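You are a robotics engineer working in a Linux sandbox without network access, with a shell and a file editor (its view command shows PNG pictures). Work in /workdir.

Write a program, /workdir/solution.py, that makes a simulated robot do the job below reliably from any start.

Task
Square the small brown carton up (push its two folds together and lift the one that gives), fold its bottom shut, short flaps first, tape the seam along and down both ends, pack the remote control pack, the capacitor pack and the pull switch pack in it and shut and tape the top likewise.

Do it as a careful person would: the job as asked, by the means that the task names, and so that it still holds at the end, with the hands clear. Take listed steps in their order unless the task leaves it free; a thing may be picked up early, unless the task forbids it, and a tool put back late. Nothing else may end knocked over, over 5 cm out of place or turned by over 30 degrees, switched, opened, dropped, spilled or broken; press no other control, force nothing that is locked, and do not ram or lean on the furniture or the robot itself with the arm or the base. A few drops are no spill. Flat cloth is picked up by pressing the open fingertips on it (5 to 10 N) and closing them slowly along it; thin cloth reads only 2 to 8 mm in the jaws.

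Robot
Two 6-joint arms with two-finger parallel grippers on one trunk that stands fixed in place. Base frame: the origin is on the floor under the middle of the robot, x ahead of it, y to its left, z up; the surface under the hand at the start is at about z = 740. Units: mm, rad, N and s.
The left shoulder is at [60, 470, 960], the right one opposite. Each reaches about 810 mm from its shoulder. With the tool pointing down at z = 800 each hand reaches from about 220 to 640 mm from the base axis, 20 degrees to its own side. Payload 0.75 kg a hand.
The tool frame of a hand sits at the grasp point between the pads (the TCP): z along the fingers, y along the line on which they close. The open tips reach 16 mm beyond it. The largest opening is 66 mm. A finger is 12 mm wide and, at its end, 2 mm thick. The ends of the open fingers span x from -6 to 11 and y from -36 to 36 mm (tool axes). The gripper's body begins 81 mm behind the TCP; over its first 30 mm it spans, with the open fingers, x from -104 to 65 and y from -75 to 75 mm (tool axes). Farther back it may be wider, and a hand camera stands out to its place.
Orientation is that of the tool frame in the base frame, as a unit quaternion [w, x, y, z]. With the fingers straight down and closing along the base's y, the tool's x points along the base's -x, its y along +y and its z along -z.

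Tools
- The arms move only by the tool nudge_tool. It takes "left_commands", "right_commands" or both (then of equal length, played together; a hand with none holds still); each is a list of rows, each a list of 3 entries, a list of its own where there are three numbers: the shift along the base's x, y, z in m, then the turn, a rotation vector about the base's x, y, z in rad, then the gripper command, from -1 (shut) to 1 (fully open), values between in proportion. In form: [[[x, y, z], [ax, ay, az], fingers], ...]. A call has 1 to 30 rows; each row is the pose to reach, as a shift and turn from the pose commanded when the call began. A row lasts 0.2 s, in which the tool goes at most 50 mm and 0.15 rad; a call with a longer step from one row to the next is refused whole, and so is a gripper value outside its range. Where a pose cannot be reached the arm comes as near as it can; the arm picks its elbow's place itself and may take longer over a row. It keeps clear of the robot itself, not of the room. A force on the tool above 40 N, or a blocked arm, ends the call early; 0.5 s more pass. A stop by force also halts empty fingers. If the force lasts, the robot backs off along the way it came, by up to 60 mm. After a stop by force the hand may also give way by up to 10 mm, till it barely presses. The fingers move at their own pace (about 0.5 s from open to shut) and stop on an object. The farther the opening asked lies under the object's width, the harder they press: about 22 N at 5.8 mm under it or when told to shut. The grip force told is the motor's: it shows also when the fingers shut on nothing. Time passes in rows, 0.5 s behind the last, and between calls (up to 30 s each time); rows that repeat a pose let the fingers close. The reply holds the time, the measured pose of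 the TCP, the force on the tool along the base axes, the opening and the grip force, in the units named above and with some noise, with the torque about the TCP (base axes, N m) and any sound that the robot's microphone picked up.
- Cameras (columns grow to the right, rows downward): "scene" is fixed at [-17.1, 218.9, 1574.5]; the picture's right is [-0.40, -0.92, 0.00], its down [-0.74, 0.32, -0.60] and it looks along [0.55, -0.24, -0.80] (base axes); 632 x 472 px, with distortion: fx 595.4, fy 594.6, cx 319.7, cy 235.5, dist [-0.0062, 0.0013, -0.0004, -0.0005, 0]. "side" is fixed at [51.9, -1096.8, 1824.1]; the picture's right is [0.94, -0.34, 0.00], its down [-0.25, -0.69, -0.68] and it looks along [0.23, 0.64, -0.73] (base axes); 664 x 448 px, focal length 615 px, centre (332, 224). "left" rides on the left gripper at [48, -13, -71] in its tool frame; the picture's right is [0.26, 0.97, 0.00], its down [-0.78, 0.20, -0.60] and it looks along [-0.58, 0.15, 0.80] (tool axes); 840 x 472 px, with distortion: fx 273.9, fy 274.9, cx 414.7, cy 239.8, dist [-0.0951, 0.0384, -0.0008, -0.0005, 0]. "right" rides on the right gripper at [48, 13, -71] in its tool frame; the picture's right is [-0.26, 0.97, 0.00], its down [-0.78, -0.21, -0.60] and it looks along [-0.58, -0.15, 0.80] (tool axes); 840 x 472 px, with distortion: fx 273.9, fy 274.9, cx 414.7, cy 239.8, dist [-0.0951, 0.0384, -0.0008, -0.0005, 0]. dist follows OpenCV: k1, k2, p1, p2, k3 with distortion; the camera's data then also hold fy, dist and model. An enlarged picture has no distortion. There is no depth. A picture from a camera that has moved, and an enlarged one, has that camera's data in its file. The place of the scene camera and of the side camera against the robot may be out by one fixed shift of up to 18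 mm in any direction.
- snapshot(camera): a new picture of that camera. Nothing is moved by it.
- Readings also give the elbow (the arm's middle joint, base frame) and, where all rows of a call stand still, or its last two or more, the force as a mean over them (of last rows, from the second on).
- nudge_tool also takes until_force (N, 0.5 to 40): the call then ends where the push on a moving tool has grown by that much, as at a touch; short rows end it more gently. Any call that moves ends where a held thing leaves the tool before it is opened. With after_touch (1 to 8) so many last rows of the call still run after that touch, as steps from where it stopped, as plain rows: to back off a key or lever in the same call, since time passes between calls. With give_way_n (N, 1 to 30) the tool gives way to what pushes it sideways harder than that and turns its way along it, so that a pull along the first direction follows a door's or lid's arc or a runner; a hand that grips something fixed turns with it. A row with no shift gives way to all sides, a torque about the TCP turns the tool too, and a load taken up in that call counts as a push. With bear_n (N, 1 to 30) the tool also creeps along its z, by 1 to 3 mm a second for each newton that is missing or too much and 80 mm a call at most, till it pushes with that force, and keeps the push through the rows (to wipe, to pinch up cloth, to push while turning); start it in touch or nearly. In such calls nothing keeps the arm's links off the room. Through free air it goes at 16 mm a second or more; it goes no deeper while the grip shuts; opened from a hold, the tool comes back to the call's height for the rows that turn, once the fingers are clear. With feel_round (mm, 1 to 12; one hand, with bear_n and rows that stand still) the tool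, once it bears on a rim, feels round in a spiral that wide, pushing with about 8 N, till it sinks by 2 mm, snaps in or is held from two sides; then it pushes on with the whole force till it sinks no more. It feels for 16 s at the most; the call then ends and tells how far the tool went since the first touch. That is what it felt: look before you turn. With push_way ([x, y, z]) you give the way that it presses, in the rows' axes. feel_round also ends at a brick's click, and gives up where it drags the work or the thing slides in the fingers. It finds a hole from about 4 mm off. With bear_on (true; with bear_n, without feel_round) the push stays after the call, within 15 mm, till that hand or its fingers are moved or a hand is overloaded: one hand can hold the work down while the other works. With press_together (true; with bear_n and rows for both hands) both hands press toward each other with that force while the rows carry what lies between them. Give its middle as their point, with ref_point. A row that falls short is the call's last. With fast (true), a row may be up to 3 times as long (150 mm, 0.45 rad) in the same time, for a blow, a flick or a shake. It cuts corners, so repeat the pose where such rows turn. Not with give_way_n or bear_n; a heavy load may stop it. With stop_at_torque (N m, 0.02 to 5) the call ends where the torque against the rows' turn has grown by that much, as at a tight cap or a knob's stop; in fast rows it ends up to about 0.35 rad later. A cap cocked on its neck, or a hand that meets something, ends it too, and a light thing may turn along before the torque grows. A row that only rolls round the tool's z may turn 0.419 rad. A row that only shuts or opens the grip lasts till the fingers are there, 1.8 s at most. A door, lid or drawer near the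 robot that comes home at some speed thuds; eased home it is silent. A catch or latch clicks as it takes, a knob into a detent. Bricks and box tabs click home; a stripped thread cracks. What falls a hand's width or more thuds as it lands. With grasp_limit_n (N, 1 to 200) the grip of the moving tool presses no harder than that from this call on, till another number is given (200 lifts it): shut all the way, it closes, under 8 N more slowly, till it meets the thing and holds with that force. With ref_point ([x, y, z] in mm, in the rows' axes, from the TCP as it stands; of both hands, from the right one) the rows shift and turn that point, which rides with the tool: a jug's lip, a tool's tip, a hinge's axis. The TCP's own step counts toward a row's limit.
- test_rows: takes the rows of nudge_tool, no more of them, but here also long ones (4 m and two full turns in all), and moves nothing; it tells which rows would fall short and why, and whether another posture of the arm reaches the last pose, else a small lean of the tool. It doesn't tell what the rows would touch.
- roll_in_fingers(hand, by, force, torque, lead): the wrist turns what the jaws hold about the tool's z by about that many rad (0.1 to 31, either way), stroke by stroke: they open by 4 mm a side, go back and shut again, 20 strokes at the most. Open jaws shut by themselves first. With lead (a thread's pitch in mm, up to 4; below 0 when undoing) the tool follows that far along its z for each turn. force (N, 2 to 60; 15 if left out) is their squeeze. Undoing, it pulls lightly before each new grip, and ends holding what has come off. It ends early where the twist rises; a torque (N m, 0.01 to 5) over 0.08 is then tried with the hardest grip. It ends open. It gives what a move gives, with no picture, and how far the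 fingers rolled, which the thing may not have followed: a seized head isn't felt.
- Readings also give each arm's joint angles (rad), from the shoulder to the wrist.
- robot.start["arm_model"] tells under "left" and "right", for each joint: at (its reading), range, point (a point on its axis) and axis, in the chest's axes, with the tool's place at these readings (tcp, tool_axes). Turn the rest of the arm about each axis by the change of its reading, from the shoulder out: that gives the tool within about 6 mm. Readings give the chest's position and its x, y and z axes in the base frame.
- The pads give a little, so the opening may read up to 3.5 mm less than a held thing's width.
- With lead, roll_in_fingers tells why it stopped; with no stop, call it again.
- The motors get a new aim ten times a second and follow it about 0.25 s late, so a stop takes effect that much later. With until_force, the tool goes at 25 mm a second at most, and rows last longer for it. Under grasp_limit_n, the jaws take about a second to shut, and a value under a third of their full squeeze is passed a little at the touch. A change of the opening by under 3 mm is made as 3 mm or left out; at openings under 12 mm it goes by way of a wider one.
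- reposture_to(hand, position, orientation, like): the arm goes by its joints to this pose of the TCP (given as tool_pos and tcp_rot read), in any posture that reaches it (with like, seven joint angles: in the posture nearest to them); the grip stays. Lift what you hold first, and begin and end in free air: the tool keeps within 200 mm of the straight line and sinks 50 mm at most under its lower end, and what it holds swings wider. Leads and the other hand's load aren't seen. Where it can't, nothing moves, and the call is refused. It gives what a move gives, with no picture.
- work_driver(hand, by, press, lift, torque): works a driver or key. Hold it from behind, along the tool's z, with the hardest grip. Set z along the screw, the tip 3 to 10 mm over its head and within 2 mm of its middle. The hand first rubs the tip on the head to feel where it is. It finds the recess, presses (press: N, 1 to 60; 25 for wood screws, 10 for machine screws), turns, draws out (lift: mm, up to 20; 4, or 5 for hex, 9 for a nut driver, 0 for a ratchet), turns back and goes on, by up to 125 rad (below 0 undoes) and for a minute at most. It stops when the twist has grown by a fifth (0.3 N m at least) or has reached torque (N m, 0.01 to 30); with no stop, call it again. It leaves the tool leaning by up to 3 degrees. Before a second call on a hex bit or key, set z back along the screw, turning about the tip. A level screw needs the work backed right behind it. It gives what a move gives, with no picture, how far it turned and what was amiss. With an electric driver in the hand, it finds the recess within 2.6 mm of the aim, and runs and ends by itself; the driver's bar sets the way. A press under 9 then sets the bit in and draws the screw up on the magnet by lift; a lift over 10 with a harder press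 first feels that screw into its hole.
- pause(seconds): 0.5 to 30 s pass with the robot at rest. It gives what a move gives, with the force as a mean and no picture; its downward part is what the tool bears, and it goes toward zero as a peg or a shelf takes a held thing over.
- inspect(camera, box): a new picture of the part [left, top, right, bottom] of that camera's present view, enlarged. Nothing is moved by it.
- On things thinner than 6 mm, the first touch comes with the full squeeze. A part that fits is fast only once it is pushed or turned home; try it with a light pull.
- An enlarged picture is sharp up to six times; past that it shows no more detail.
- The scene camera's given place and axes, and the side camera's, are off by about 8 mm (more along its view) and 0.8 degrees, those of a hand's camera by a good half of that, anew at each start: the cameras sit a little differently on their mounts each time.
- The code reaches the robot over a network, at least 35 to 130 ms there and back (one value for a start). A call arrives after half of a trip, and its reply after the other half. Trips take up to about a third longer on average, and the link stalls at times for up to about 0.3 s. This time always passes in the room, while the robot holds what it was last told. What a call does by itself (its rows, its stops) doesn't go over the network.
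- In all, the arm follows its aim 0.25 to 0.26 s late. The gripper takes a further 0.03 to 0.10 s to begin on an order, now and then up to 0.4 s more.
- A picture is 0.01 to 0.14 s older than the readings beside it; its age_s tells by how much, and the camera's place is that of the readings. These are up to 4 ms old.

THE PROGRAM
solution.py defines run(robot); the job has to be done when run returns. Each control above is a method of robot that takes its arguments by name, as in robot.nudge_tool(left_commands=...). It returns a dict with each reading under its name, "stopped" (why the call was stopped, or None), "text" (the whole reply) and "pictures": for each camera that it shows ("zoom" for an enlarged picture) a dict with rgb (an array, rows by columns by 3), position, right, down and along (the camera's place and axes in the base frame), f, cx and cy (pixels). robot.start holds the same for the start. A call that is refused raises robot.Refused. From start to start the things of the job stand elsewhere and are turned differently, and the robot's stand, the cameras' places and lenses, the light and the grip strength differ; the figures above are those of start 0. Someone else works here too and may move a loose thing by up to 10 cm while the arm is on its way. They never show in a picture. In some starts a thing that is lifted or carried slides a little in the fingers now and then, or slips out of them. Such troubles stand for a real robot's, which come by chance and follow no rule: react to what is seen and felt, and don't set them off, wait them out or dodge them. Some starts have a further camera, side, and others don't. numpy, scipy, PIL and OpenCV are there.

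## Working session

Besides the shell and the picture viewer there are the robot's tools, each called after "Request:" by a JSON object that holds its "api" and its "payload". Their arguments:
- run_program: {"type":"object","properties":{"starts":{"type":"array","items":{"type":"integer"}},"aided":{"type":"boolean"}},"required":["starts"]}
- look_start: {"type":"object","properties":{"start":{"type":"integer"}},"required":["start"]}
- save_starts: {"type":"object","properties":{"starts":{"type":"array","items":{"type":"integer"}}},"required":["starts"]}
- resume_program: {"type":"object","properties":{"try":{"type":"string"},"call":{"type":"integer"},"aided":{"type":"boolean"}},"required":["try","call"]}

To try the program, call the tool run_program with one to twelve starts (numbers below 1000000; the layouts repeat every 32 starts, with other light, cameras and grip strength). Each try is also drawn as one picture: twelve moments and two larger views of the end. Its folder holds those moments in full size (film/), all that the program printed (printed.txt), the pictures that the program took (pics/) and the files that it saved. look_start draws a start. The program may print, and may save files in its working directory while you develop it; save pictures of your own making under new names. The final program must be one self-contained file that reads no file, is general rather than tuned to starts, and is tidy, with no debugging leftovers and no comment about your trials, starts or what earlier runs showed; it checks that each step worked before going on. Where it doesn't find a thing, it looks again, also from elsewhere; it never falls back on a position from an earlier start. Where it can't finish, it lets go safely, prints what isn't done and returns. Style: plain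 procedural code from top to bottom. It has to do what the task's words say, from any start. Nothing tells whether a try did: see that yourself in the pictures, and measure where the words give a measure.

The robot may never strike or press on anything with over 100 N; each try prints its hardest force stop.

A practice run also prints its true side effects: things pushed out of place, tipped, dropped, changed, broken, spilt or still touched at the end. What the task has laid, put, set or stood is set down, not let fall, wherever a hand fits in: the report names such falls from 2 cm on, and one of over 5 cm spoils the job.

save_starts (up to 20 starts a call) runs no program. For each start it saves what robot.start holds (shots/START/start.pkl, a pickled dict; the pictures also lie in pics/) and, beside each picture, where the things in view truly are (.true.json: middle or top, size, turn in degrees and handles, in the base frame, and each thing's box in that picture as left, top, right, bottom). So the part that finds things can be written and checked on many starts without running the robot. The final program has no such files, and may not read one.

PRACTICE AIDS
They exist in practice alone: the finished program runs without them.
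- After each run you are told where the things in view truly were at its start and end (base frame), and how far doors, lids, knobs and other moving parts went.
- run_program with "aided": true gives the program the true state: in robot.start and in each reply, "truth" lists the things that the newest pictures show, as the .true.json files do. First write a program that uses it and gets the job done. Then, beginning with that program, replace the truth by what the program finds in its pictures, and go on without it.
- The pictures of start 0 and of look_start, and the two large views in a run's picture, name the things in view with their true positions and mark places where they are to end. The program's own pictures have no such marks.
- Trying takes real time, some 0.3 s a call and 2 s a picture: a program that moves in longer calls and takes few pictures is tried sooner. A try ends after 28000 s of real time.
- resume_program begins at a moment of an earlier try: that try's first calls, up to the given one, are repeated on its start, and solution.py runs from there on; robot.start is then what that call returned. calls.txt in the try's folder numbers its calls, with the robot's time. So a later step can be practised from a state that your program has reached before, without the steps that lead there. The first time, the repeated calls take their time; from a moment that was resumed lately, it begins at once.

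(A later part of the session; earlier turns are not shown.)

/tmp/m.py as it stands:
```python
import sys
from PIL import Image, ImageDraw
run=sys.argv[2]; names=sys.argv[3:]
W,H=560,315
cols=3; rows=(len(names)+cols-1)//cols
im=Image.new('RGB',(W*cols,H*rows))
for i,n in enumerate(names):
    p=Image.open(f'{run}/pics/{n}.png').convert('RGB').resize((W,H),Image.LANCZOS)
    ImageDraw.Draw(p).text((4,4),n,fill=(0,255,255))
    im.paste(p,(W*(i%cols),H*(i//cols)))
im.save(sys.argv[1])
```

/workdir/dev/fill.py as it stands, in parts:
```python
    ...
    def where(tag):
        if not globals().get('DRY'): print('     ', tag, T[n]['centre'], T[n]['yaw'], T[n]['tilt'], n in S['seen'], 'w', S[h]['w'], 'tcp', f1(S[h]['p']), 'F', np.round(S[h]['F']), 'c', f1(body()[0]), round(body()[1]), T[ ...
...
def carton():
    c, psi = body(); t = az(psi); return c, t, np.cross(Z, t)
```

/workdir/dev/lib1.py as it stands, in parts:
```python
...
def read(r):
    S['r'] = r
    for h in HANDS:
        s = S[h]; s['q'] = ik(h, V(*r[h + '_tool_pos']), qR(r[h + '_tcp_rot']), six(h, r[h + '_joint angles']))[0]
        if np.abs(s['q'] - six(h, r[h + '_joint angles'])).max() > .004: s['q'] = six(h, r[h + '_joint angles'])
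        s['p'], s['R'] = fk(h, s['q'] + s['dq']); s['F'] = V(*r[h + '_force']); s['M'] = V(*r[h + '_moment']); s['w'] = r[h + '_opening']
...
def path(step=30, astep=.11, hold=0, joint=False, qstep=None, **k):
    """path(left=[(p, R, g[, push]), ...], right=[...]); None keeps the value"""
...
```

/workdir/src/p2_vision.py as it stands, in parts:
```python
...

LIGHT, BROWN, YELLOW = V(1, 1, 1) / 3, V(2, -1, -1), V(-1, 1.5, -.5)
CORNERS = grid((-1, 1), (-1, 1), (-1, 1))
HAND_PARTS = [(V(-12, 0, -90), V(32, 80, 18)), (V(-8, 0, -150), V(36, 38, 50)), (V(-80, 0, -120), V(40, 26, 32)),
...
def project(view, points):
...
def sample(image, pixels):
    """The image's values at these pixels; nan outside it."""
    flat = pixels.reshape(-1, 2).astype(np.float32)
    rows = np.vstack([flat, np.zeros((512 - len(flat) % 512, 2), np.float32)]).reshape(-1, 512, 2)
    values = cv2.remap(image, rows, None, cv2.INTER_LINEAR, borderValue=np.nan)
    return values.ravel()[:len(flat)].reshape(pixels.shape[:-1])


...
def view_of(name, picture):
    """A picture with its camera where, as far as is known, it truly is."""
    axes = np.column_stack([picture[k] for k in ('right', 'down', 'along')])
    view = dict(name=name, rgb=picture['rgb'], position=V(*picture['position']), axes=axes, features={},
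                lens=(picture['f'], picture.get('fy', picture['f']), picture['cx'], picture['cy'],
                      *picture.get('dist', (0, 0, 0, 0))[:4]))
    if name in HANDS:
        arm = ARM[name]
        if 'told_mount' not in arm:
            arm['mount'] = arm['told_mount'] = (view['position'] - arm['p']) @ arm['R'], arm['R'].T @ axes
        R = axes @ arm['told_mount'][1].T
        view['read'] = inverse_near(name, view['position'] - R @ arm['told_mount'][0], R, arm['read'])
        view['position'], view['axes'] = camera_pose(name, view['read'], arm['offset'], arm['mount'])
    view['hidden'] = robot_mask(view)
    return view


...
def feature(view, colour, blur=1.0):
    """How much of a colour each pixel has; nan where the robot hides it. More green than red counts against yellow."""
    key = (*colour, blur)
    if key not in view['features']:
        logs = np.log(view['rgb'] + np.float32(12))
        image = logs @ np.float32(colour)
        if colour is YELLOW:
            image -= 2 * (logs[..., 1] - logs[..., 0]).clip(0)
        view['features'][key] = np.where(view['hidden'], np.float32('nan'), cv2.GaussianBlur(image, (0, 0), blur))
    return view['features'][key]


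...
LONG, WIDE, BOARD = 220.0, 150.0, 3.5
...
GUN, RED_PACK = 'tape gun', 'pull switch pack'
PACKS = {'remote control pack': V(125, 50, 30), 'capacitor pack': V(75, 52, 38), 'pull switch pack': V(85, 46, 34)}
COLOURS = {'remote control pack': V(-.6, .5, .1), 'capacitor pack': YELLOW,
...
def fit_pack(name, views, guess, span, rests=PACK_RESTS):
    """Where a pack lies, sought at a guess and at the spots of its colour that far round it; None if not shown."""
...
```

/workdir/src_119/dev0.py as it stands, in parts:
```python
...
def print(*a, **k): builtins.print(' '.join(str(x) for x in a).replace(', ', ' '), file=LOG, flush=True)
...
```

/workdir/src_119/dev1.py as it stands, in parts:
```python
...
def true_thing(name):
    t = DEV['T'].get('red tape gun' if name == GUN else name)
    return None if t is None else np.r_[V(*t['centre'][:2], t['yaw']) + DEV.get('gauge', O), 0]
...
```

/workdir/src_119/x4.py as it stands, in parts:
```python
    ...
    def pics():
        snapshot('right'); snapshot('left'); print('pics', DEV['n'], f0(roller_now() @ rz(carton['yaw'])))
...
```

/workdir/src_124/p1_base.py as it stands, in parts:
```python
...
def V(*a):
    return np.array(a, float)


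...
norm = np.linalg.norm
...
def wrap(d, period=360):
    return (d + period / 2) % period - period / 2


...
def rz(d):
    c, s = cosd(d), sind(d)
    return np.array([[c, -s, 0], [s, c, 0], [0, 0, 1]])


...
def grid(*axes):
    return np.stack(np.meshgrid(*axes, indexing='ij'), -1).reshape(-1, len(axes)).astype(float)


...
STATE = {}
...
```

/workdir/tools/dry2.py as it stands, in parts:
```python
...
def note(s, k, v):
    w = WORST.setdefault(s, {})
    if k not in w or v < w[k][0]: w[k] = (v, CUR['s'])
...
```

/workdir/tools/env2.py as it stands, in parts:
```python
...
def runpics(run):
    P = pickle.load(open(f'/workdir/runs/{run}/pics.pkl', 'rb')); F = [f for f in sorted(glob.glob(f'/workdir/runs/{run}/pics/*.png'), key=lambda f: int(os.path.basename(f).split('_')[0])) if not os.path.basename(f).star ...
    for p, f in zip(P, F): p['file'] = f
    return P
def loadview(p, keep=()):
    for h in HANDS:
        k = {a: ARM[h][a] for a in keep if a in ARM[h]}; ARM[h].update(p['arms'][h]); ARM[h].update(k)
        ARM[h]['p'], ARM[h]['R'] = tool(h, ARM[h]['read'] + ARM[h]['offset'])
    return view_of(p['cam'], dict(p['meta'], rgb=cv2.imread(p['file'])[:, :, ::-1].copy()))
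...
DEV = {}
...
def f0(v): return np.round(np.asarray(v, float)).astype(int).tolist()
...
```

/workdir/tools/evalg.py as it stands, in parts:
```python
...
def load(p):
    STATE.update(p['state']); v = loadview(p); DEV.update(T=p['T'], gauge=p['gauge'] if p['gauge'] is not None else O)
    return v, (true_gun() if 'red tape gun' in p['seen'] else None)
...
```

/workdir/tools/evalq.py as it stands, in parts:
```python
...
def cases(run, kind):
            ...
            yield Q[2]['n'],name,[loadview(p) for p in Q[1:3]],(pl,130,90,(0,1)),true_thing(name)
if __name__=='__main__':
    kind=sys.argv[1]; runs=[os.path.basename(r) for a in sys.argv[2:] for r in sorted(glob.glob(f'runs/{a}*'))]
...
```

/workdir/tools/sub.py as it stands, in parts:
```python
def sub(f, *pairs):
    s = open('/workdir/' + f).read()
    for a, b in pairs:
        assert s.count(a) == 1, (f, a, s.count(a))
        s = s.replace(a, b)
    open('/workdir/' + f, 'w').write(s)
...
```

View /workdir/view/a.png

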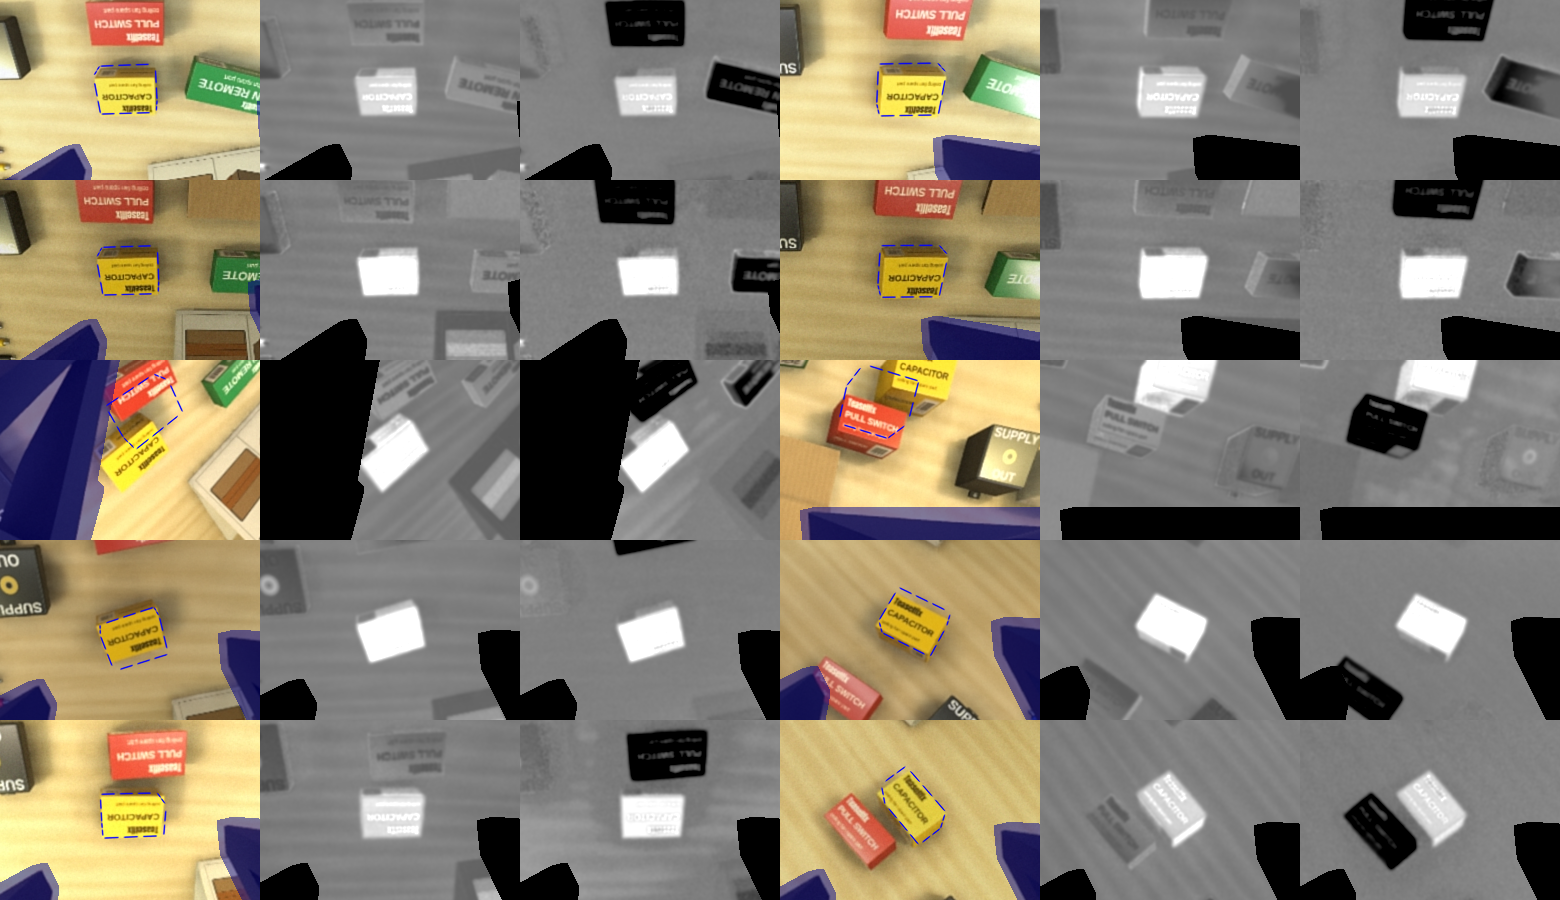

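```bash
cd /workdir; cat > tools/evaly.py <<'EOF'
"""evaly.py part : capacitor fits on recorded pictures, for several colour measures"""
import sys, itertools
_s=open('/workdir/tools/evalq.py').read(); exec(_s[:_s.index("if __name__")])
name='capacitor pack'
VAR={'old':lambda r,b:-.1*r+.5*b,
     'a1':lambda r,b:(.5*b-np.abs(r)).clip(0),
     'a.7':lambda r,b:(.5*b-.7*np.abs(r)).clip(0),
     'a.7f':lambda r,b:(.5*b-.7*np.abs(r)).clip(.06),
     'a.8b.6':lambda r,b:(.6*b-.8*np.abs(r)).clip(.06),
     'a1b.7':lambda r,b:(.7*b-np.abs(r)).clip(.08),
     'max':lambda r,b:np.maximum(.5*b-np.abs(r),.5*b-.3*np.abs(r)-.2).clip(.03),}
if len(sys.argv)>2: VAR={k:VAR[k] for k in sys.argv[2:]}
CUR=[None]; _feature=feature
def feature(view,colour,blur=1.0):
    if colour is not YELLOW: return _feature(view,colour,blur)
    key=(CUR[0],blur)
    if key not in view['features']:
        L=np.log(view['rgb']+np.float32(12)); image=VAR[CUR[0]](L[...,1]-L[...,0],L[...,1]-L[...,2]).astype(np.float32)
        view['features'][key]=np.where(view['hidden'],np.float32('nan'),cv2.GaussianBlur(image,(0,0),blur))
    return view['features'][key]
runs=[r.split('/')[1] for r in sorted(glob.glob('runs/*/pics.pkl'),reverse=True)]
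def allcases(kind):
    seen=set()
    for run in runs:
        s=run.split('start')[1]
        if s in seen and kind!='find': continue
        try:
            if run.startswith('126') and kind!='survey':
                Q=[p for p in runpics(run) if p['tag']==kind]
                for g in (zip(Q,Q[1:]) if kind=='find' else [Q[-1:]] if Q else []):
                    STATE.update(g[0]['state']); DEV.update(T=g[-1]['T'],gauge=g[-1]['gauge']); t=true_thing(name)
                    yield run,g[0]['n'],[loadview(p) for p in g],((t+(30,-20,10,0),130,PACK_RESTS) if kind=='find' else (t+(3,-4,3,0),20,[0])),t
                continue
            for c,nm,vs,args,t in cases(run,kind):
                if nm!=name or t is None or (kind=='survey' and len(vs)<10 and s!='51'): continue
                seen.add(s)
                yield run,c,vs,(V(*args[0]),args[1],PACK_RESTS if kind=='find' else [0]),t
                if kind=='survey' and len(vs)==10: yield run,'pair',vs[-2:],(t+(30,-20,10,0),130,PACK_RESTS),t
        except (KeyError,FileNotFoundError,TypeError,IndexError) as x: pass
if __name__=='__main__':
  for kind in sys.argv[1].split(','):
    errs={k:[] for k in VAR}; bad={k:0 for k in VAR}; n=0
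    for run,c,vs,args,t in allcases(kind):
        n+=1; note=''
        for k in VAR:
            CUR[0]=k; r=fit_pack(name,vs,*args)
            far=kind=='close' and norm((args[0]-t)[:2])>14
            e=None if r is None else np.r_[(r-t)[:2],wrap(r[2]-t[2],180),r[3]]
            ok=e is not None and norm(e[:2])<10 and abs(e[2])<7 and not e[3]
            if ok: errs[k].append(e[:3])
            if far and (r is None or norm(r-args[0])>14): ok=True
            if not ok: bad[k]+=1; note+=' %s:%s'%(k,None if e is None else f0(e))
        if note: print(run,c,note.replace(', ',' '),flush=True)
    for k in VAR: print(kind,n,k,'bad',bad[k],'rms',np.sqrt(np.mean(np.square(errs[k]),0)),flush=True)
EOF
export OMP_NUM_THREADS=1 OPENBLAS_NUM_THREADS=1; (timeout 500 python tools/evaly.py close,find > /tmp/old.txt 2>&1 &  timeout 500 python tools/evaly.py survey > /tmp/new.txt 2>&1; wait); tail -n 50 /tmp/old.txt /tmp/new.txt
```

```text
==> /tmp/old.txt <==
093_start51 305  old:None
close 55 old bad 1 rms [1.46 1.97 0.53]
close 55 a1 bad 0 rms [1.52 2.02 0.57]
close 55 a.7 bad 0 rms [1.48 2.02 0.55]
close 55 a.7f bad 0 rms [1.52 2.02 0.56]
close 55 a.8b.6 bad 0 rms [1.53 2.01 0.55]
close 55 a1b.7 bad 0 rms [1.48 2.02 0.49]
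close 55 max bad 0 rms [1.52 2.01 0.56]
126_start198 59  old:None
126_start198 61  old:[23 -3 -9 0]
126_start198 63  old:None a.7:None a.7f:None
126_start198 65  old:None a1:None a.7:None a.7f:None a.8b.6:None a1b.7:None max:None
126_start198 68  old:[111 40 -14 0] a1:None a.7:[5 65 -89 0] a.7f:None a.8b.6:[4 65 -89 0] a1b.7:[4 65 -89 0] max:None
126_start198 70  old:[110 43 -14 0] a1:None a.7:None a.7f:None a.8b.6:None a1b.7:None max:None
126_start198 72  old:[-10 3 -24 0] a1:[14 8 54 0] a.7:None a.7f:None a.8b.6:[13 9 53 0] a1b.7:None max:None
126_start197 51  old:None a1:None a.7:None a.7f:None a.8b.6:None a1b.7:None max:None
126_start197 54  old:[14 -3 20 0] a1:[12 -4 17 0] a.7:None a.7f:None a.8b.6:None a1b.7:None max:None
126_start197 56  old:[10 -3 13 0] a1:None a.7:None a.7f:None a.8b.6:[18 8 88 0] a1b.7:[18 7 -90 0] max:None
126_start197 58  a1:[12 -4 18 0]
126_start196 51  old:None a1:None a.7:None a.7f:None max:None
126_start196 54  old:None a1:None a.7:None a.7f:None a.8b.6:None a1b.7:None max:None
126_start196 56  old:None
126_start196 58  old:None a1:None a.7:None max:None
126_start193 51  old:None a1:None a.7:None a.7f:None a.8b.6:None a1b.7:None max:None
126_start193 54  old:None a1:None a.7:None a.7f:None a.8b.6:None a1b.7:[-1 -3 -7 0] max:None
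126_start193 56  old:None a.7:[11 12 87 0]
126_start193 58  old:[11 -1 16 0]
092_start53 311  a1:[12 4 2 0] max:[12 4 2 0]
092_start50 360  a1:[2 0 2 1] a.7:[2 0 2 1] a.7f:[2 0 2 1] a.8b.6:[2 -1 2 1] max:[2 0 2 1]
092_start50 370  max:[1 -1 3 1]
091_start50 637  a1:[2 -1 2 1] max:[2 -1 2 1]
find 39 old bad 18 rms [2.1  1.69 2.29]
find 39 a1 bad 16 rms [1.84 1.84 1.49]
find 39 a.7 bad 15 rms [2.13 1.82 1.59]
find 39 a.7f bad 13 rms [2.2  1.81 1.6 ]
find 39 a.8b.6 bad 11 rms [2.1  1.76 1.69]
find 39 a1b.7 bad 10 rms [2.07 1.7  1.53]
find 39 max bad 16 rms [2.19 1.87 1.64]

==> /tmp/new.txt <==
126_start198 42  old:None
126_start198 pair  old:[3 -4 21 0]
122_start171 pair  old:None a1:None a.7:[21 -4 0 0] a.7f:[21 -4 0 0] a.8b.6:[21 -4 0 0] max:None
117_start160 42  old:[8 -1 10 0] a1:[12 -1 31 0] a.7:[7 1 17 0] a.7f:[7 1 17 0] a.8b.6:[7 1 17 0] a1b.7:[7 1 18 0] max:[12 3 0 0]
117_start160 pair  a.7:[23 -11 4 0] a.7f:[23 -11 4 0]
115_start165 pair  max:[-3 -1 1 1]
114_start148 pair  a1:None a.7:None a.7f:None a.8b.6:None a1b.7:None max:None
093_start51 37  old:[7 0 35 0] a.7:[-3 -1 12 0] a.7f:[-3 -1 12 0] a.8b.6:[-3 -1 12 0] a1b.7:[-3 -1 11 0]
093_start47 pair  a.7:[5 -9 8 0] a1b.7:[6 -9 11 0] max:[9 -11 0 0]
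071_start19 pair  old:None a1:[27 -5 27 0] a.7:None a.7f:None a.8b.6:[15 1 2 0] a1b.7:[15 1 2 0] max:[27 -5 27 0]
071_start0 42  old:[5 -2 12 0] a.7:None a.7f:None a.8b.6:[9 -6 44 0] a1b.7:[9 -6 45 0]
071_start0 pair  old:None a1:None a.7:None a.7f:None a.8b.6:None a1b.7:None max:None
survey 81 old bad 8 rms [2.73 2.13 1.19]
survey 81 a1 bad 5 rms [2.98 2.06 1.13]
survey 81 a.7 bad 9 rms [2.92 1.9  1.09]
survey 81 a.7f bad 8 rms [2.91 2.12 1.1 ]
survey 81 a.8b.6 bad 7 rms [2.8  2.1  1.05]
survey 81 a1b.7 bad 7 rms [2.83 1.91 1.18]
survey 81 max bad 7 rms [3.03 1.89 1.02]
```

```bash
cd /workdir; cat > /tmp/e.py <<'EOF'
exec(open('/workdir/tools/sub.py').read())
sub('src/p2_vision.py',
("V(-1, 1.5, -.5)\n", "V(-1, 1.7, -.7)\n"),
('''    """How much of a colour each pixel has; nan where the robot hides it. More green than red counts against yellow."""
''','''    """How much of a colour each pixel has; nan where the robot hides it.

    Green is not taken for yellow, and all that is less yellow than pale wood counts alike.
    """
'''),
('''            image -= 2 * (logs[..., 1] - logs[..., 0]).clip(0)
''','''            image = (image - 2 * (logs[..., 1] - logs[..., 0]).clip(0)).clip(.08)
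'''))
EOF
python /tmp/e.py; cat > /tmp/c4.py <<'EOF'
exec(open('/workdir/tools/env2.py').read())
name='capacitor pack'
def peak(view,carton,col):
    axes=[np.arange(-h,h+1,4) for h in (64,100)]
    pts=carton['middle']-Z*12+grid(*axes,[0]); t=sample(feature(view,col),project(view,pts)); ok=np.isfinite(t)
    t=np.where(ok,t-np.median(np.r_[0,t[ok]]),0).reshape(len(axes[0]),-1)
    return cv2.GaussianBlur(t,(0,0),3.5,borderType=cv2.BORDER_CONSTANT).max()
out={True:[],False:[]}; seen=set()
for r in sorted(glob.glob('runs/*/pics.pkl'),reverse=True):
    run=r.split('/')[1]; s=run.split('start')[1]
    if s in seen: continue
    try: P=runpics(run)
    except Exception: continue
    for p in P:
        if p['cam']!='right' or p['step'] not in('pack','back_off') or p['tag'] or 'file' not in p or p['gauge'] is None: continue
        c=p['state']['carton']; pos=V(*p['meta']['position'])
        if norm(pos-V(c['middle'][0],c['middle'][1]-60,1120))>40: continue
        STATE.update(p['state']); DEV.update(T=p['T'],gauge=p['gauge']); t=true_thing(name)
        if t is None: continue
        inside=bool(np.all(np.abs((V(*t[:2],0)-c['middle'])@rz(c['yaw']))[:2]<(LONG/2,WIDE/2)))
        v=loadview(p); seen.add(s)
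        out[inside].append((peak(v,c,V(.1,.4,-.5)),peak(v,c,YELLOW),int(s),p['n'],name in p['state']['things'], 'pull switch pack' in p['state']['things']))
for k,x in out.items():
    x=np.array(x); print(k,len(x)); print(np.percentile(x[:,:2],(0,5,25,50,75,95,100),axis=0).T)
    print(x[np.argsort(x[:,1]*(1 if k else -1))[:6]])
EOF
python /tmp/c4.py; python - <<'EOF'
import json,glob,os
for f in sorted(glob.glob('/workdir/runs/125_start198/pics/*_right.json'),key=lambda f:int(os.path.basename(f).split('_')[0])):
    d=json.load(open(f)); n=int(os.path.basename(f).split('_')[0])
    if 380<n<412: print(n,d['position'])
EOF
```

```text
386 [331.8, -296.4, 1123.1]
388 [331.9, 15.6, 1122.3]
407 [330.9, -296.3, 1123.1]
411 [580.3, -269.0, 869.8]Traceback (most recent call last):
  File "/tmp/c4.py", line 15, in <module>
    if p['cam']!='right' or p['step'] not in('pack','back_off') or p['tag'] or 'file' not in p or p['gauge'] is None: continue
                            ~^^^^^^^^
KeyError: 'step'
```

```bash
cd /workdir; sed -i "s/p\['step'\] not in/p.get('step') not in/" /tmp/c4.py; python /tmp/c4.py
```

```text
True 71
[[0.28 0.31 0.34 0.36 0.39 0.41 0.42]
 [0.35 0.39 0.42 0.46 0.5  0.53 0.55]]
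[[  0.28   0.35  37.   365.     0.     1.  ]
 [  0.3    0.38  37.   387.     0.     0.  ]
 [  0.33   0.39  47.   328.     0.     1.  ]
 [  0.29   0.39 101.   344.     0.     1.  ]
 [  0.33   0.39  46.   349.     0.     1.  ]
 [  0.33   0.39  45.   473.     0.     1.  ]]
False 42
[[0.01 0.02 0.02 0.02 0.03 0.04 0.16]
 [0.01 0.01 0.01 0.02 0.02 0.05 0.06]]
[[  0.02   0.06 135.    58.     0.     1.  ]
 [  0.02   0.06 135.    56.     0.     1.  ]
 [  0.01   0.05  38.   315.     1.     1.  ]
 [  0.16   0.04  74.   551.     1.     1.  ]
 [  0.03   0.04  45.   452.     1.     1.  ]
 [  0.03   0.03 103.   310.     1.     1.  ]]
```

```bash
cd /workdir; cat runs/124_start180/printed.txt; python - <<'EOF'
import json,glob,os
for f in sorted(glob.glob('/workdir/runs/124_start180/pics/*.json'),key=lambda f:int(os.path.basename(f).split('_')[0])):
    d=json.load(open(f)); n=int(os.path.basename(f).split('_')[0])
    if 300<n<450: print(os.path.basename(f)[:-5],[round(x) for x in d['position']],end='; ')
EOF
cat src/p[0-9]_*.py > solution.py; python -m py_compile solution.py; awk 'length>120' solution.py | wc -l; diff final_124.py solution.py
```

```text
While trying to pack the remote control pack: the fingers missed the remote control pack
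305_left [337, 303, 1124]; 308_right [328, -302, 1132]; 323_left [337, 302, 1124]; 326_right [328, -302, 1132]; 330_left [564, 206, 852]; 345_left [338, 302, 1125]; 347_right [330, -302, 1129]; 349_right [458, -156, 1106]; 351_right [523, -122, 1107]; 356_left [584, 261, 853]; 372_left [338, 302, 1124]; 374_right [330, -302, 1130]; 376_right [332, -44, 1129]; 388_right [451, -198, 1107]; 390_right [521, -251, 1108]; 395_right [594, -284, 863]; 410_left [337, 303, 1124]; 413_right [328, -301, 1132]; 415_right [326, -44, 1129]; 419_right [520, -242, 856]; 433_left [338, 302, 1123]; 437_right [328, -302, 1132]; 439_right [321, -51, 1129]; 0
357c357
< LIGHT, BROWN = V(1, 1, 1) / 3, V(2, -1, -1)
---
> LIGHT, BROWN, YELLOW = V(1, 1, 1) / 3, V(2, -1, -1), V(-1, 1.7, -.7)
440c440,443
<     """How much of a colour each pixel has; nan where the robot hides it."""
---
>     """How much of a colour each pixel has; nan where the robot hides it.
> 
>     Green is not taken for yellow, and all that is less yellow than pale wood counts alike.
>     """
443c446,449
<         image = np.log(view['rgb'] + np.float32(12)) @ np.float32(colour)
---
>         logs = np.log(view['rgb'] + np.float32(12))
>         image = logs @ np.float32(colour)
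>         if colour is YELLOW:
>             image = (image - 2 * (logs[..., 1] - logs[..., 0]).clip(0)).clip(.08)
676c682
< COLOURS = {'remote control pack': V(-.6, .5, .1), 'capacitor pack': V(.1, .4, -.5),
---
> COLOURS = {'remote control pack': V(-.6, .5, .1), 'capacitor pack': YELLOW,
```

```bash
cd /workdir; python /tmp/m.py /tmp/m.png runs/124_start180 326_right 330_left 345_left 349_right 351_right 356_left; python -c "
from PIL import Image
im=Image.open('/tmp/m.png'); im.resize((1260,472)).save('/tmp/m.png')"
```

```text
(no output)
```

View /tmp/m.png

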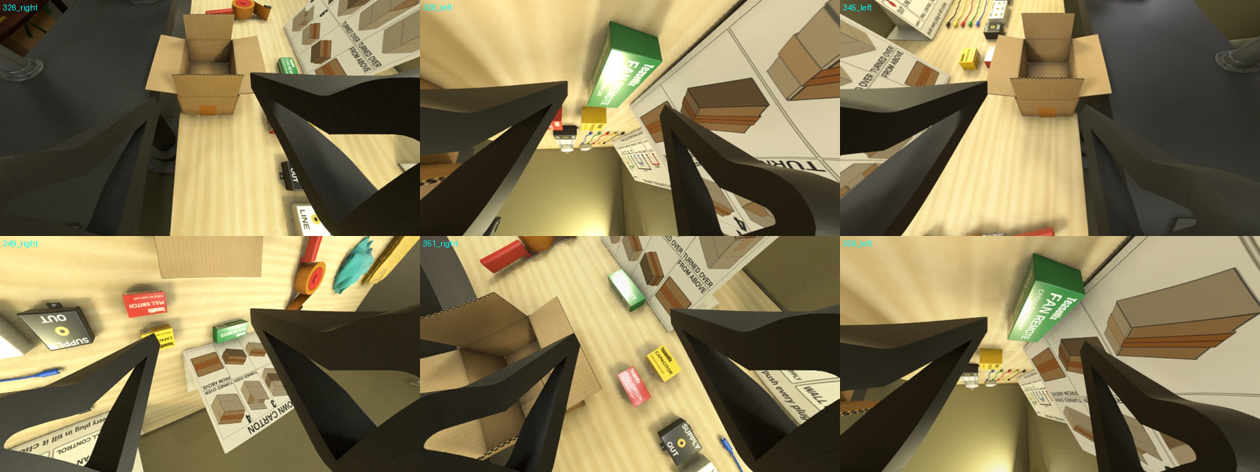

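```bash
cd /workdir; cp solution.py final_127.py; cp -r src src_127
```

```text
(no output)
```

Request:
{"api": "run_program", "payload": {"starts": [198,51,206,207,208,209,210,211,212,213,214,215]}}

```text
start 198: the program ran to its end; ended at 982 s after 501 calls; force stops 0; side effects: none; picture: runs/127_start198/film.png
truly, at the start (base frame, mm): small brown carton middle [320.0, 8.0, 742.0], turned -109.0 degrees; remote control pack middle [526.0, -18.0, 755.0], turned -98.0 degrees; small brown carton inside top [277.0, 22.0, 818.0], turned -109.0 degrees; capacitor pack middle [533.0, -184.0, 759.0], turned -85.0 degrees; pull switch pack middle [440.0, -215.0, 757.0], turned -111.0 degrees; small brown carton back top flap middle [356.0, -162.0, 751.0], turned to 0.0 degrees (shut 90.0, open 0.0); small brown carton back wall middle [272.0, -134.0, 751.0], turned to 178.0 degrees (shut 90.0, open 0.0); small brown carton right top flap middle [341.0, -194.0, 744.0], turned to -0.0 degrees (shut 90.0, open 0.0); small brown carton right wall middle [261.0, -167.0, 744.0], turned to 2.0 degrees (shut 90.0, open 0.0); small brown carton left wall middle [331.0, 42.0, 748.0], turned to 2.0 degrees (shut 90.0, open 0.0); small brown carton left bottom flap middle [250.0, 69.0, 748.0], turned to 0.0 degrees (shut 90.0, open 0.0); small brown carton back bottom flap middle [188.0, -106.0, 751.0], turned to 0.0 degrees (shut 90.0, open 0.0); small brown carton front bottom flap middle [235.0, 37.0, 742.0], turned to 0.0 degrees (shut 90.0, open 0.0); small brown carton left top flap middle [411.0, 15.0, 748.0], turned to 0.0 degrees (shut 90.0, open 0.0); small brown carton front top flap middle [404.0, -20.0, 742.0], turned to 0.0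 degrees (shut 90.0, open 0.0); red tape gun middle [356.0, 355.0, 769.0], turned 2.0 degrees
truly, at the end (base frame, mm): small brown carton middle [402.0, -52.0, 792.0], turned -139.0 degrees; remote control pack middle [390.0, -2.0, 762.0], turned -140.0 degrees; small brown carton inside top [352.0, 6.0, 748.0], turned -139.0 degrees; capacitor pack middle [371.0, 67.0, 766.0], turned -135.0 degrees; pull switch pack middle [300.0, 11.0, 764.0], turned -137.0 degrees; red tape gun middle [360.0, 355.0, 769.0], turned 2.0 degrees; small brown carton left top flap middle [406.0, 53.0, 839.0], turned to 90.0 degrees (shut 90.0, open 0.0); small brown carton right top flap middle [295.0, -43.0, 839.0], turned to 90.0 degrees (shut 90.0, open 0.0); small brown carton back top flap middle [324.0, 33.0, 843.0], turned to 90.3 degrees (shut 90.0, open 0.0); small brown carton left wall middle [435.0, 79.0, 792.0], turned to 89.0 degrees (shut 90.0, open 0.0); small brown carton back wall middle [299.0, 62.0, 792.0], turned to 91.0 degrees (shut 90.0, open 0.0); small brown carton front top flap middle [377.0, -23.0, 843.0], turned to 90.3 degrees (shut 90.0, open 0.0); small brown carton right wall middle [267.0, -69.0, 792.0], turned to 89.0 degrees (shut 90.0, open 0.0); blue plug middle [554.0, -458.0, 746.0], turned 179.0 degrees; small brown carton left bottom flap middle [406.0, 53.0, 745.0], turned to 89.7 degrees (shut 90.0, open 0.0); small brown carton back bottom flap middle [324.0, 33.0, 742.0], turned to 90.0 degrees (shut 90.0, open 0.0)
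truly, parts that move: small brown carton back top flap turns from 90 (shut) to 0 (open) degrees: 0 at the start, -130.1 to 90.4 on the way, 90.3 at the end; small brown carton back wall turns from 90 (shut) to 0 (open) degrees: 178 at the start, 45 to 178 on the way, 91 at the end; small brown carton right top flap turns from 90 (shut) to 0 (open) degrees: -0 at the start, -5.5 to 138.8 on the way, 90 at the end; small brown carton right wall turns from 90 (shut) to 0 (open) degrees: 2 at the start, 2 to 135 on the way, 89 at the end; small brown carton left wall turns from 90 (shut) to 0 (open) degrees: 2 at the start, 2 to 135 on the way, 89 at the end; small brown carton left bottom flap turns from 90 (shut) to 0 (open) degrees: 0 at the start, -0.5 to 141.1 on the way, 89.7 at the end; small brown carton back bottom flap turns from 90 (shut) to 0 (open) degrees: 0 at the start, 0 to 90.4 on the way, 90 at the end; small brown carton front bottom flap turns from 90 (shut) to 0 (open) degrees: 0 at the start, 0 to 90.4 on the way, 90 at the end

start 51: the program ran to its end; ended at 898 s after 476 calls; force stops 0; side effects: none; picture: runs/127_start51/film.png
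truly, at the start (base frame, mm): small brown carton middle [432.0, 70.0, 742.0], turned -120.0 degrees; remote control pack middle [653.0, -92.0, 755.0], turned -109.0 degrees; small brown carton inside top [393.0, 92.0, 818.0], turned -120.0 degrees; capacitor pack middle [623.0, -253.0, 759.0], turned -83.0 degrees; pull switch pack middle [515.0, -290.0, 757.0], turned -105.0 degrees; small brown carton left bottom flap middle [376.0, 142.0, 748.0], turned to 0.0 degrees (shut 90.0, open 0.0); small brown carton front bottom flap middle [355.0, 114.0, 742.0], turned to 0.0 degrees (shut 90.0, open 0.0); small brown carton left wall middle [449.0, 100.0, 748.0], turned to 2.0 degrees (shut 90.0, open 0.0); small brown carton back bottom flap middle [281.0, -17.0, 751.0], turned to 0.0 degrees (shut 90.0, open 0.0); small brown carton back wall middle [358.0, -60.0, 751.0], turned to 178.0 degrees (shut 90.0, open 0.0); small brown carton right bottom flap middle [267.0, -49.0, 744.0], turned to -0.0 degrees (shut 90.0, open 0.0); small brown carton left top flap middle [523.0, 58.0, 748.0], turned to 0.0 degrees (shut 90.0, open 0.0); small brown carton right wall middle [340.0, -91.0, 744.0], turned to 2.0 degrees (shut 90.0, open 0.0); small brown carton front top flap middle [509.0, 26.0, 742.0], turned to 0.0 degrees (shut 90.0, open 0.0); small brown carton back top flap middle [435.0, -104.0, 751.0], turned to 0.0 degrees (shut 90.0, open 0.0); small brown carton right top flap middle [414.0, -133.0, 744.0], turned to -0.0 degrees (shut 90.0, open 0.0)
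truly, at the end (base frame, mm): small brown carton middle [397.0, -54.0, 792.0], turned -139.0 degrees; remote control pack middle [391.0, -8.0, 762.0], turned -137.0 degrees; small brown carton inside top [347.0, 4.0, 748.0], turned -139.0 degrees; capacitor pack middle [366.0, 62.0, 766.0], turned -134.0 degrees; pull switch pack middle [296.0, 8.0, 764.0], turned -138.0 degrees; red tape gun middle [451.0, 321.0, 769.0], turned -5.0 degrees; small brown carton left top flap middle [402.0, 51.0, 839.0], turned to 90.1 degrees (shut 90.0, open 0.0); small brown carton right top flap middle [290.0, -45.0, 839.0], turned to 90.2 degrees (shut 90.0, open 0.0); small brown carton back top flap middle [320.0, 32.0, 843.0], turned to 90.3 degrees (shut 90.0, open 0.0); small brown carton front top flap middle [372.0, -25.0, 843.0], turned to 90.3 degrees (shut 90.0, open 0.0); small brown carton left wall middle [430.0, 77.0, 792.0], turned to 89.2 degrees (shut 90.0, open 0.0); small brown carton right wall middle [262.0, -70.0, 792.0], turned to 89.2 degrees (shut 90.0, open 0.0); small brown carton back wall middle [295.0, 60.0, 792.0], turned to 90.8 degrees (shut 90.0, open 0.0); small brown carton left bottom flap middle [402.0, 51.0, 745.0], turned to 89.7 degrees (shut 90.0, open 0.0); small brown carton right bottom flap middle [290.0, -45.0, 745.0], turned to 89.7 degrees (shut 90.0, open 0.0); small brown carton back bottom flap middle [320.0, 32.0, 742.0], turned to 90.0 degrees (shut 90.0, open 0.0)
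truly, parts that move: small brown carton left bottom flap turns from 90 (shut) to 0 (open) degrees: 0 at the start, -0.3 to 140.7 on the way, 89.7 at the end; small brown carton front bottom flap turns from 90 (shut) to 0 (open) degrees: 0 at the start, 0 to 90.4 on the way, 90 at the end; small brown carton left wall turns from 90 (shut) to 0 (open) degrees: 2 at the start, 2 to 135 on the way, 89.2 at the end; small brown carton back bottom flap turns from 90 (shut) to 0 (open) degrees: 0 at the start, 0 to 90.4 on the way, 90 at the end; small brown carton back wall turns from 90 (shut) to 0 (open) degrees: 178 at the start, 45 to 178 on the way, 90.8 at the end; small brown carton right bottom flap turns from 90 (shut) to 0 (open) degrees: -0 at the start, -3.3 to 140.9 on the way, 89.7 at the end; small brown carton left top flap turns from 90 (shut) to 0 (open) degrees: 0 at the start, -3.7 to 134.3 on the way, 90.1 at the end; small brown carton right wall turns from 90 (shut) to 0 (open) degrees: 2 at the start, 2 to 135 on the way, 89.2 at the end

start 206: the program ran to its end; ended at 961 s after 488 calls; force stops 0; side effects: none; picture: runs/127_start206/film.png
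truly, at the start (base frame, mm): remote control pack middle [494.0, -55.0, 755.0], turned -92.0 degrees; small brown carton inside top [308.0, 140.0, 818.0], turned -106.0 degrees; capacitor pack middle [550.0, -231.0, 759.0], turned -118.0 degrees; pull switch pack middle [453.0, -231.0, 757.0], turned -88.0 degrees; small brown carton left wall middle [360.0, 161.0, 748.0], turned to 2.0 degrees (shut 90.0, open 0.0); small brown carton left bottom flap middle [278.0, 184.0, 748.0], turned to 0.0 degrees (shut 90.0, open 0.0); small brown carton left top flap middle [442.0, 139.0, 748.0], turned to 0.0 degrees (shut 90.0, open 0.0); small brown carton right top flap middle [383.0, -73.0, 744.0], turned to -0.0 degrees (shut 90.0, open 0.0); red tape gun middle [354.0, 345.0, 769.0], turned 0.0 degrees; small brown carton front bottom flap middle [265.0, 151.0, 742.0], turned to 0.0 degrees (shut 90.0, open 0.0); small brown carton back top flap middle [396.0, -41.0, 751.0], turned to 0.0 degrees (shut 90.0, open 0.0); small brown carton front top flap middle [436.0, 104.0, 742.0], turned to 0.0 degrees (shut 90.0, open 0.0); small brown carton right wall middle [301.0, -51.0, 744.0], turned to 2.0 degrees (shut 90.0, open 0.0); small brown carton back wall middle [310.0, -17.0, 751.0], turned to 178.0 degrees (shut 90.0, open 0.0); small brown carton right bottom flap middle [219.0, -28.0, 744.0], turned to -0.0 degrees (shut 90.0, open 0.0); small brown carton back bottom flap middle [225.0, 7.0, 751.0], turned to 0.0 degrees (shut 90.0, open 0.0)
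truly, at the end (base frame, mm): small brown carton middle [404.0, -53.0, 792.0], turned -138.0 degrees; remote control pack middle [389.0, -8.0, 762.0], turned -140.0 degrees; small brown carton inside top [353.0, 5.0, 748.0], turned -138.0 degrees; capacitor pack middle [376.0, 66.0, 766.0], turned -139.0 degrees; pull switch pack middle [303.0, 10.0, 764.0], turned -138.0 degrees; red tape gun middle [346.0, 345.0, 769.0], turned 0.0 degrees; small brown carton right top flap middle [297.0, -45.0, 839.0], turned to 90.0 degrees (shut 90.0, open 0.0); small brown carton left top flap middle [408.0, 52.0, 839.0], turned to 90.0 degrees (shut 90.0, open 0.0); small brown carton back top flap middle [326.0, 32.0, 843.0], turned to 90.3 degrees (shut 90.0, open 0.0); small brown carton right wall middle [269.0, -70.0, 792.0], turned to 89.1 degrees (shut 90.0, open 0.0); small brown carton front top flap middle [379.0, -24.0, 843.0], turned to 90.3 degrees (shut 90.0, open 0.0); small brown carton back wall middle [301.0, 61.0, 792.0], turned to 90.9 degrees (shut 90.0, open 0.0); small brown carton left wall middle [436.0, 78.0, 792.0], turned to 89.1 degrees (shut 90.0, open 0.0); blue plug middle [554.0, -458.0, 746.0], turned 179.0 degrees; small brown carton left bottom flap middle [408.0, 52.0, 745.0], turned to 89.7 degrees (shut 90.0, open 0.0); green plug middle [590.0, -458.0, 746.0], turned 179.0 degrees
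truly, parts that move: small brown carton left wall turns from 90 (shut) to 0 (open) degrees: 2 at the start, 2 to 135 on the way, 89.1 at the end; small brown carton left bottom flap turns from 90 (shut) to 0 (open) degrees: 0 at the start, -0.2 to 141.4 on the way, 89.7 at the end; small brown carton left top flap turns from 90 (shut) to 0 (open) degrees: 0 at the start, -4.5 to 134.5 on the way, 90 at the end; small brown carton right top flap turns from 90 (shut) to 0 (open) degrees: -0 at the start, -4.1 to 138.8 on the way, 90 at the end; small brown carton front bottom flap turns from 90 (shut) to 0 (open) degrees: 0 at the start, 0 to 90.4 on the way, 90 at the end; small brown carton back top flap turns from 90 (shut) to 0 (open) degrees: 0 at the start, -130.1 to 90.4 on the way, 90.3 at the end; small brown carton front top flap turns from 90 (shut) to 0 (open) degrees: 0 at the start, -135.8 to 90.3 on the way, 90.3 at the end; small brown carton right wall turns from 90 (shut) to 0 (open) degrees: 2 at the start, 2 to 135 on the way, 89.1 at the end

start 207: the program ran to its end; ended at 903 s after 473 calls; force stops 0; side effects: none; picture: runs/127_start207/film.png
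truly, at the start (base frame, mm): small brown carton middle [388.0, 9.0, 742.0], turned -101.0 degrees; remote control pack middle [569.0, -154.0, 755.0], turned -94.0 degrees; small brown carton inside top [344.0, 18.0, 818.0], turned -101.0 degrees; capacitor pack middle [590.0, -353.0, 759.0], turned -107.0 degrees; pull switch pack middle [507.0, -351.0, 757.0], turned -84.0 degrees; small brown carton left bottom flap middle [311.0, 60.0, 748.0], turned to 0.0 degrees (shut 90.0, open 0.0); small brown carton right wall middle [352.0, -172.0, 744.0], turned to 2.0 degrees (shut 90.0, open 0.0); small brown carton back wall middle [359.0, -138.0, 751.0], turned to 178.0 degrees (shut 90.0, open 0.0); small brown carton left wall middle [394.0, 44.0, 748.0], turned to 2.0 degrees (shut 90.0, open 0.0); small brown carton right top flap middle [436.0, -189.0, 744.0], turned to -0.0 degrees (shut 90.0, open 0.0); small brown carton back top flap middle [446.0, -155.0, 751.0], turned to 0.0 degrees (shut 90.0, open 0.0); small brown carton front bottom flap middle [301.0, 26.0, 742.0], turned to 0.0 degrees (shut 90.0, open 0.0); small brown carton right bottom flap middle [269.0, -156.0, 744.0], turned to -0.0 degrees (shut 90.0, open 0.0); small brown carton back bottom flap middle [272.0, -121.0, 751.0], turned to 0.0 degrees (shut 90.0, open 0.0); small brown carton left top flap middle [478.0, 28.0, 748.0], turned to 0.0 degrees (shut 90.0, open 0.0); small brown carton front top flap middle [475.0, -8.0, 742.0], turned to 0.0 degrees (shut 90.0, open 0.0)
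truly, at the end (base frame, mm): small brown carton middle [401.0, -55.0, 792.0], turned -138.0 degrees; remote control pack middle [392.0, -8.0, 762.0], turned -140.0 degrees; small brown carton inside top [350.0, 2.0, 748.0], turned -138.0 degrees; capacitor pack middle [369.0, 62.0, 766.0], turned -137.0 degrees; pull switch pack middle [298.0, 2.0, 764.0], turned -136.0 degrees; red tape gun middle [418.0, 267.0, 769.0], turned 14.0 degrees; small brown carton right top flap middle [294.0, -47.0, 839.0], turned to 90.0 degrees (shut 90.0, open 0.0); small brown carton left top flap middle [404.0, 50.0, 839.0], turned to 90.0 degrees (shut 90.0, open 0.0); small brown carton front top flap middle [375.0, -27.0, 843.0], turned to 90.3 degrees (shut 90.0, open 0.0); small brown carton right wall middle [265.0, -73.0, 792.0], turned to 89.1 degrees (shut 90.0, open 0.0); small brown carton back top flap middle [322.0, 29.0, 843.0], turned to 90.3 degrees (shut 90.0, open 0.0); small brown carton left wall middle [432.0, 76.0, 792.0], turned to 89.1 degrees (shut 90.0, open 0.0); small brown carton back wall middle [297.0, 58.0, 792.0], turned to 90.9 degrees (shut 90.0, open 0.0); small brown carton right bottom flap middle [294.0, -47.0, 745.0], turned to 89.7 degrees (shut 90.0, open 0.0); small brown carton left bottom flap middle [404.0, 50.0, 745.0], turned to 89.7 degrees (shut 90.0, open 0.0); small brown carton front bottom flap middle [375.0, -27.0, 742.0], turned to 90.0 degrees (shut 90.0, open 0.0)
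truly, parts that move: small brown carton left bottom flap turns from 90 (shut) to 0 (open) degrees: 0 at the start, 0 to 140.8 on the way, 89.7 at the end; small brown carton right wall turns from 90 (shut) to 0 (open) degrees: 2 at the start, 2 to 135 on the way, 89.1 at the end; small brown carton back wall turns from 90 (shut) to 0 (open) degrees: 178 at the start, 45 to 178 on the way, 90.9 at the end; small brown carton left wall turns from 90 (shut) to 0 (open) degrees: 2 at the start, 2 to 135 on the way, 89.1 at the end; small brown carton right top flap turns from 90 (shut) to 0 (open) degrees: -0 at the start, -4.3 to 138.9 on the way, 90 at the end; small brown carton back top flap turns from 90 (shut) to 0 (open) degrees: 0 at the start, -128.5 to 90.4 on the way, 90.3 at the end; small brown carton front bottom flap turns from 90 (shut) to 0 (open) degrees: 0 at the start, -0.5 to 90.4 on the way, 90 at the end; small brown carton right bottom flap turns from 90 (shut) to 0 (open) degrees: -0 at the start, -3.7 to 140.6 on the way, 89.7 at the end

start 208: the program ran to its end; ended at 946 s after 485 calls; force stops 0; side effects: none; picture: runs/127_start208/film.png
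truly, at the start (base frame, mm): small brown carton middle [346.0, 141.0, 742.0], turned -90.0 degrees; remote control pack middle [588.0, 17.0, 755.0], turned -82.0 degrees; small brown carton inside top [301.0, 141.0, 818.0], turned -90.0 degrees; capacitor pack middle [578.0, -189.0, 759.0], turned -88.0 degrees; pull switch pack middle [507.0, -141.0, 757.0], turned -91.0 degrees; small brown carton left top flap middle [430.0, 176.0, 748.0], turned to 0.0 degrees (shut 90.0, open 0.0); small brown carton left wall middle [346.0, 176.0, 748.0], turned to 2.0 degrees (shut 90.0, open 0.0); small brown carton front top flap middle [434.0, 141.0, 742.0], turned to 0.0 degrees (shut 90.0, open 0.0); red tape gun middle [426.0, 441.0, 769.0], turned 13.0 degrees; small brown carton right wall middle [346.0, -45.0, 744.0], turned to 2.0 degrees (shut 90.0, open 0.0); small brown carton back wall middle [346.0, -9.0, 751.0], turned to 178.0 degrees (shut 90.0, open 0.0); small brown carton right bottom flap middle [261.0, -44.0, 744.0], turned to -0.0 degrees (shut 90.0, open 0.0); small brown carton back bottom flap middle [257.0, -9.0, 751.0], turned to 0.0 degrees (shut 90.0, open 0.0); small brown carton left bottom flap middle [261.0, 176.0, 748.0], turned to 0.0 degrees (shut 90.0, open 0.0); small brown carton right top flap middle [431.0, -44.0, 744.0], turned to -0.0 degrees (shut 90.0, open 0.0); small brown carton back top flap middle [435.0, -9.0, 751.0], turned to 0.0 degrees (shut 90.0, open 0.0)
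truly, at the end (base frame, mm): small brown carton middle [395.0, -57.0, 792.0], turned -140.0 degrees; remote control pack middle [353.0, -39.0, 762.0], turned -138.0 degrees; small brown carton inside top [345.0, 1.0, 748.0], turned -140.0 degrees; capacitor pack middle [367.0, 63.0, 766.0], turned -138.0 degrees; pull switch pack middle [291.0, 5.0, 764.0], turned -138.0 degrees; red tape gun middle [421.0, 438.0, 769.0], turned 13.0 degrees; small brown carton right top flap middle [288.0, -47.0, 839.0], turned to 90.0 degrees (shut 90.0, open 0.0); small brown carton left top flap middle [401.0, 48.0, 839.0], turned to 90.0 degrees (shut 90.0, open 0.0); small brown carton front top flap middle [370.0, -28.0, 843.0], turned to 90.3 degrees (shut 90.0, open 0.0); small brown carton right wall middle [259.0, -72.0, 792.0], turned to 89.1 degrees (shut 90.0, open 0.0); small brown carton back top flap middle [318.0, 30.0, 843.0], turned to 90.3 degrees (shut 90.0, open 0.0); small brown carton back wall middle [294.0, 59.0, 792.0], turned to 90.9 degrees (shut 90.0, open 0.0); small brown carton left wall middle [429.0, 74.0, 792.0], turned to 89.1 degrees (shut 90.0, open 0.0); small brown carton right bottom flap middle [288.0, -47.0, 745.0], turned to 89.7 degrees (shut 90.0, open 0.0); blue plug middle [604.0, -408.0, 746.0], turned 179.0 degrees; small brown carton left bottom flap middle [401.0, 48.0, 745.0], turned to 89.7 degrees (shut 90.0, open 0.0)
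truly, parts that move: small brown carton left top flap turns from 90 (shut) to 0 (open) degrees: 0 at the start, -4.6 to 134.5 on the way, 90 at the end; small brown carton left wall turns from 90 (shut) to 0 (open) degrees: 2 at the start, 2 to 135 on the way, 89.1 at the end; small brown carton front top flap turns from 90 (shut) to 0 (open) degrees: 0 at the start, -136 to 90.4 on the way, 90.3 at the end; small brown carton right wall turns from 90 (shut) to 0 (open) degrees: 2 at the start, 2 to 135 on the way, 89.1 at the end; small brown carton back wall turns from 90 (shut) to 0 (open) degrees: 178 at the start, 45 to 178 on the way, 90.9 at the end; small brown carton right bottom flap turns from 90 (shut) to 0 (open) degrees: -0 at the start, -0.6 to 140.9 on the way, 89.7 at the end; small brown carton back bottom flap turns from 90 (shut) to 0 (open) degrees: 0 at the start, 0 to 90.4 on the way, 90 at the end; small brown carton left bottom flap turns from 90 (shut) to 0 (open) degrees: 0 at the start, -1.8 to 140.7 on the way, 89.7 at the end

start 209: the program ran to its end; ended at 947 s after 488 calls; force stops 0; side effects: none; picture: runs/127_start209/film.png
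truly, at the start (base frame, mm): remote control pack middle [599.0, -56.0, 755.0], turned -77.0 degrees; small brown carton inside top [363.0, 139.0, 818.0], turned -110.0 degrees; capacitor pack middle [602.0, -240.0, 759.0], turned -60.0 degrees; pull switch pack middle [476.0, -211.0, 757.0], turned -94.0 degrees; small brown carton back top flap middle [437.0, -47.0, 751.0], turned to 0.0 degrees (shut 90.0, open 0.0); small brown carton right wall middle [342.0, -50.0, 744.0], turned to 2.0 degrees (shut 90.0, open 0.0); small brown carton left wall middle [417.0, 157.0, 748.0], turned to 2.0 degrees (shut 90.0, open 0.0); small brown carton left bottom flap middle [337.0, 186.0, 748.0], turned to 0.0 degrees (shut 90.0, open 0.0); small brown carton back wall middle [354.0, -17.0, 751.0], turned to 178.0 degrees (shut 90.0, open 0.0); small brown carton front bottom flap middle [321.0, 154.0, 742.0], turned to 0.0 degrees (shut 90.0, open 0.0); small brown carton left top flap middle [497.0, 128.0, 748.0], turned to 0.0 degrees (shut 90.0, open 0.0); small brown carton right bottom flap middle [262.0, -21.0, 744.0], turned to -0.0 degrees (shut 90.0, open 0.0); small brown carton front top flap middle [488.0, 94.0, 742.0], turned to 0.0 degrees (shut 90.0, open 0.0); small brown carton back bottom flap middle [270.0, 13.0, 751.0], turned to 0.0 degrees (shut 90.0, open 0.0); red tape gun middle [421.0, 384.0, 769.0], turned 14.0 degrees; carton leaflet middle [762.0, 61.0, 873.0], turned -89.0 degrees
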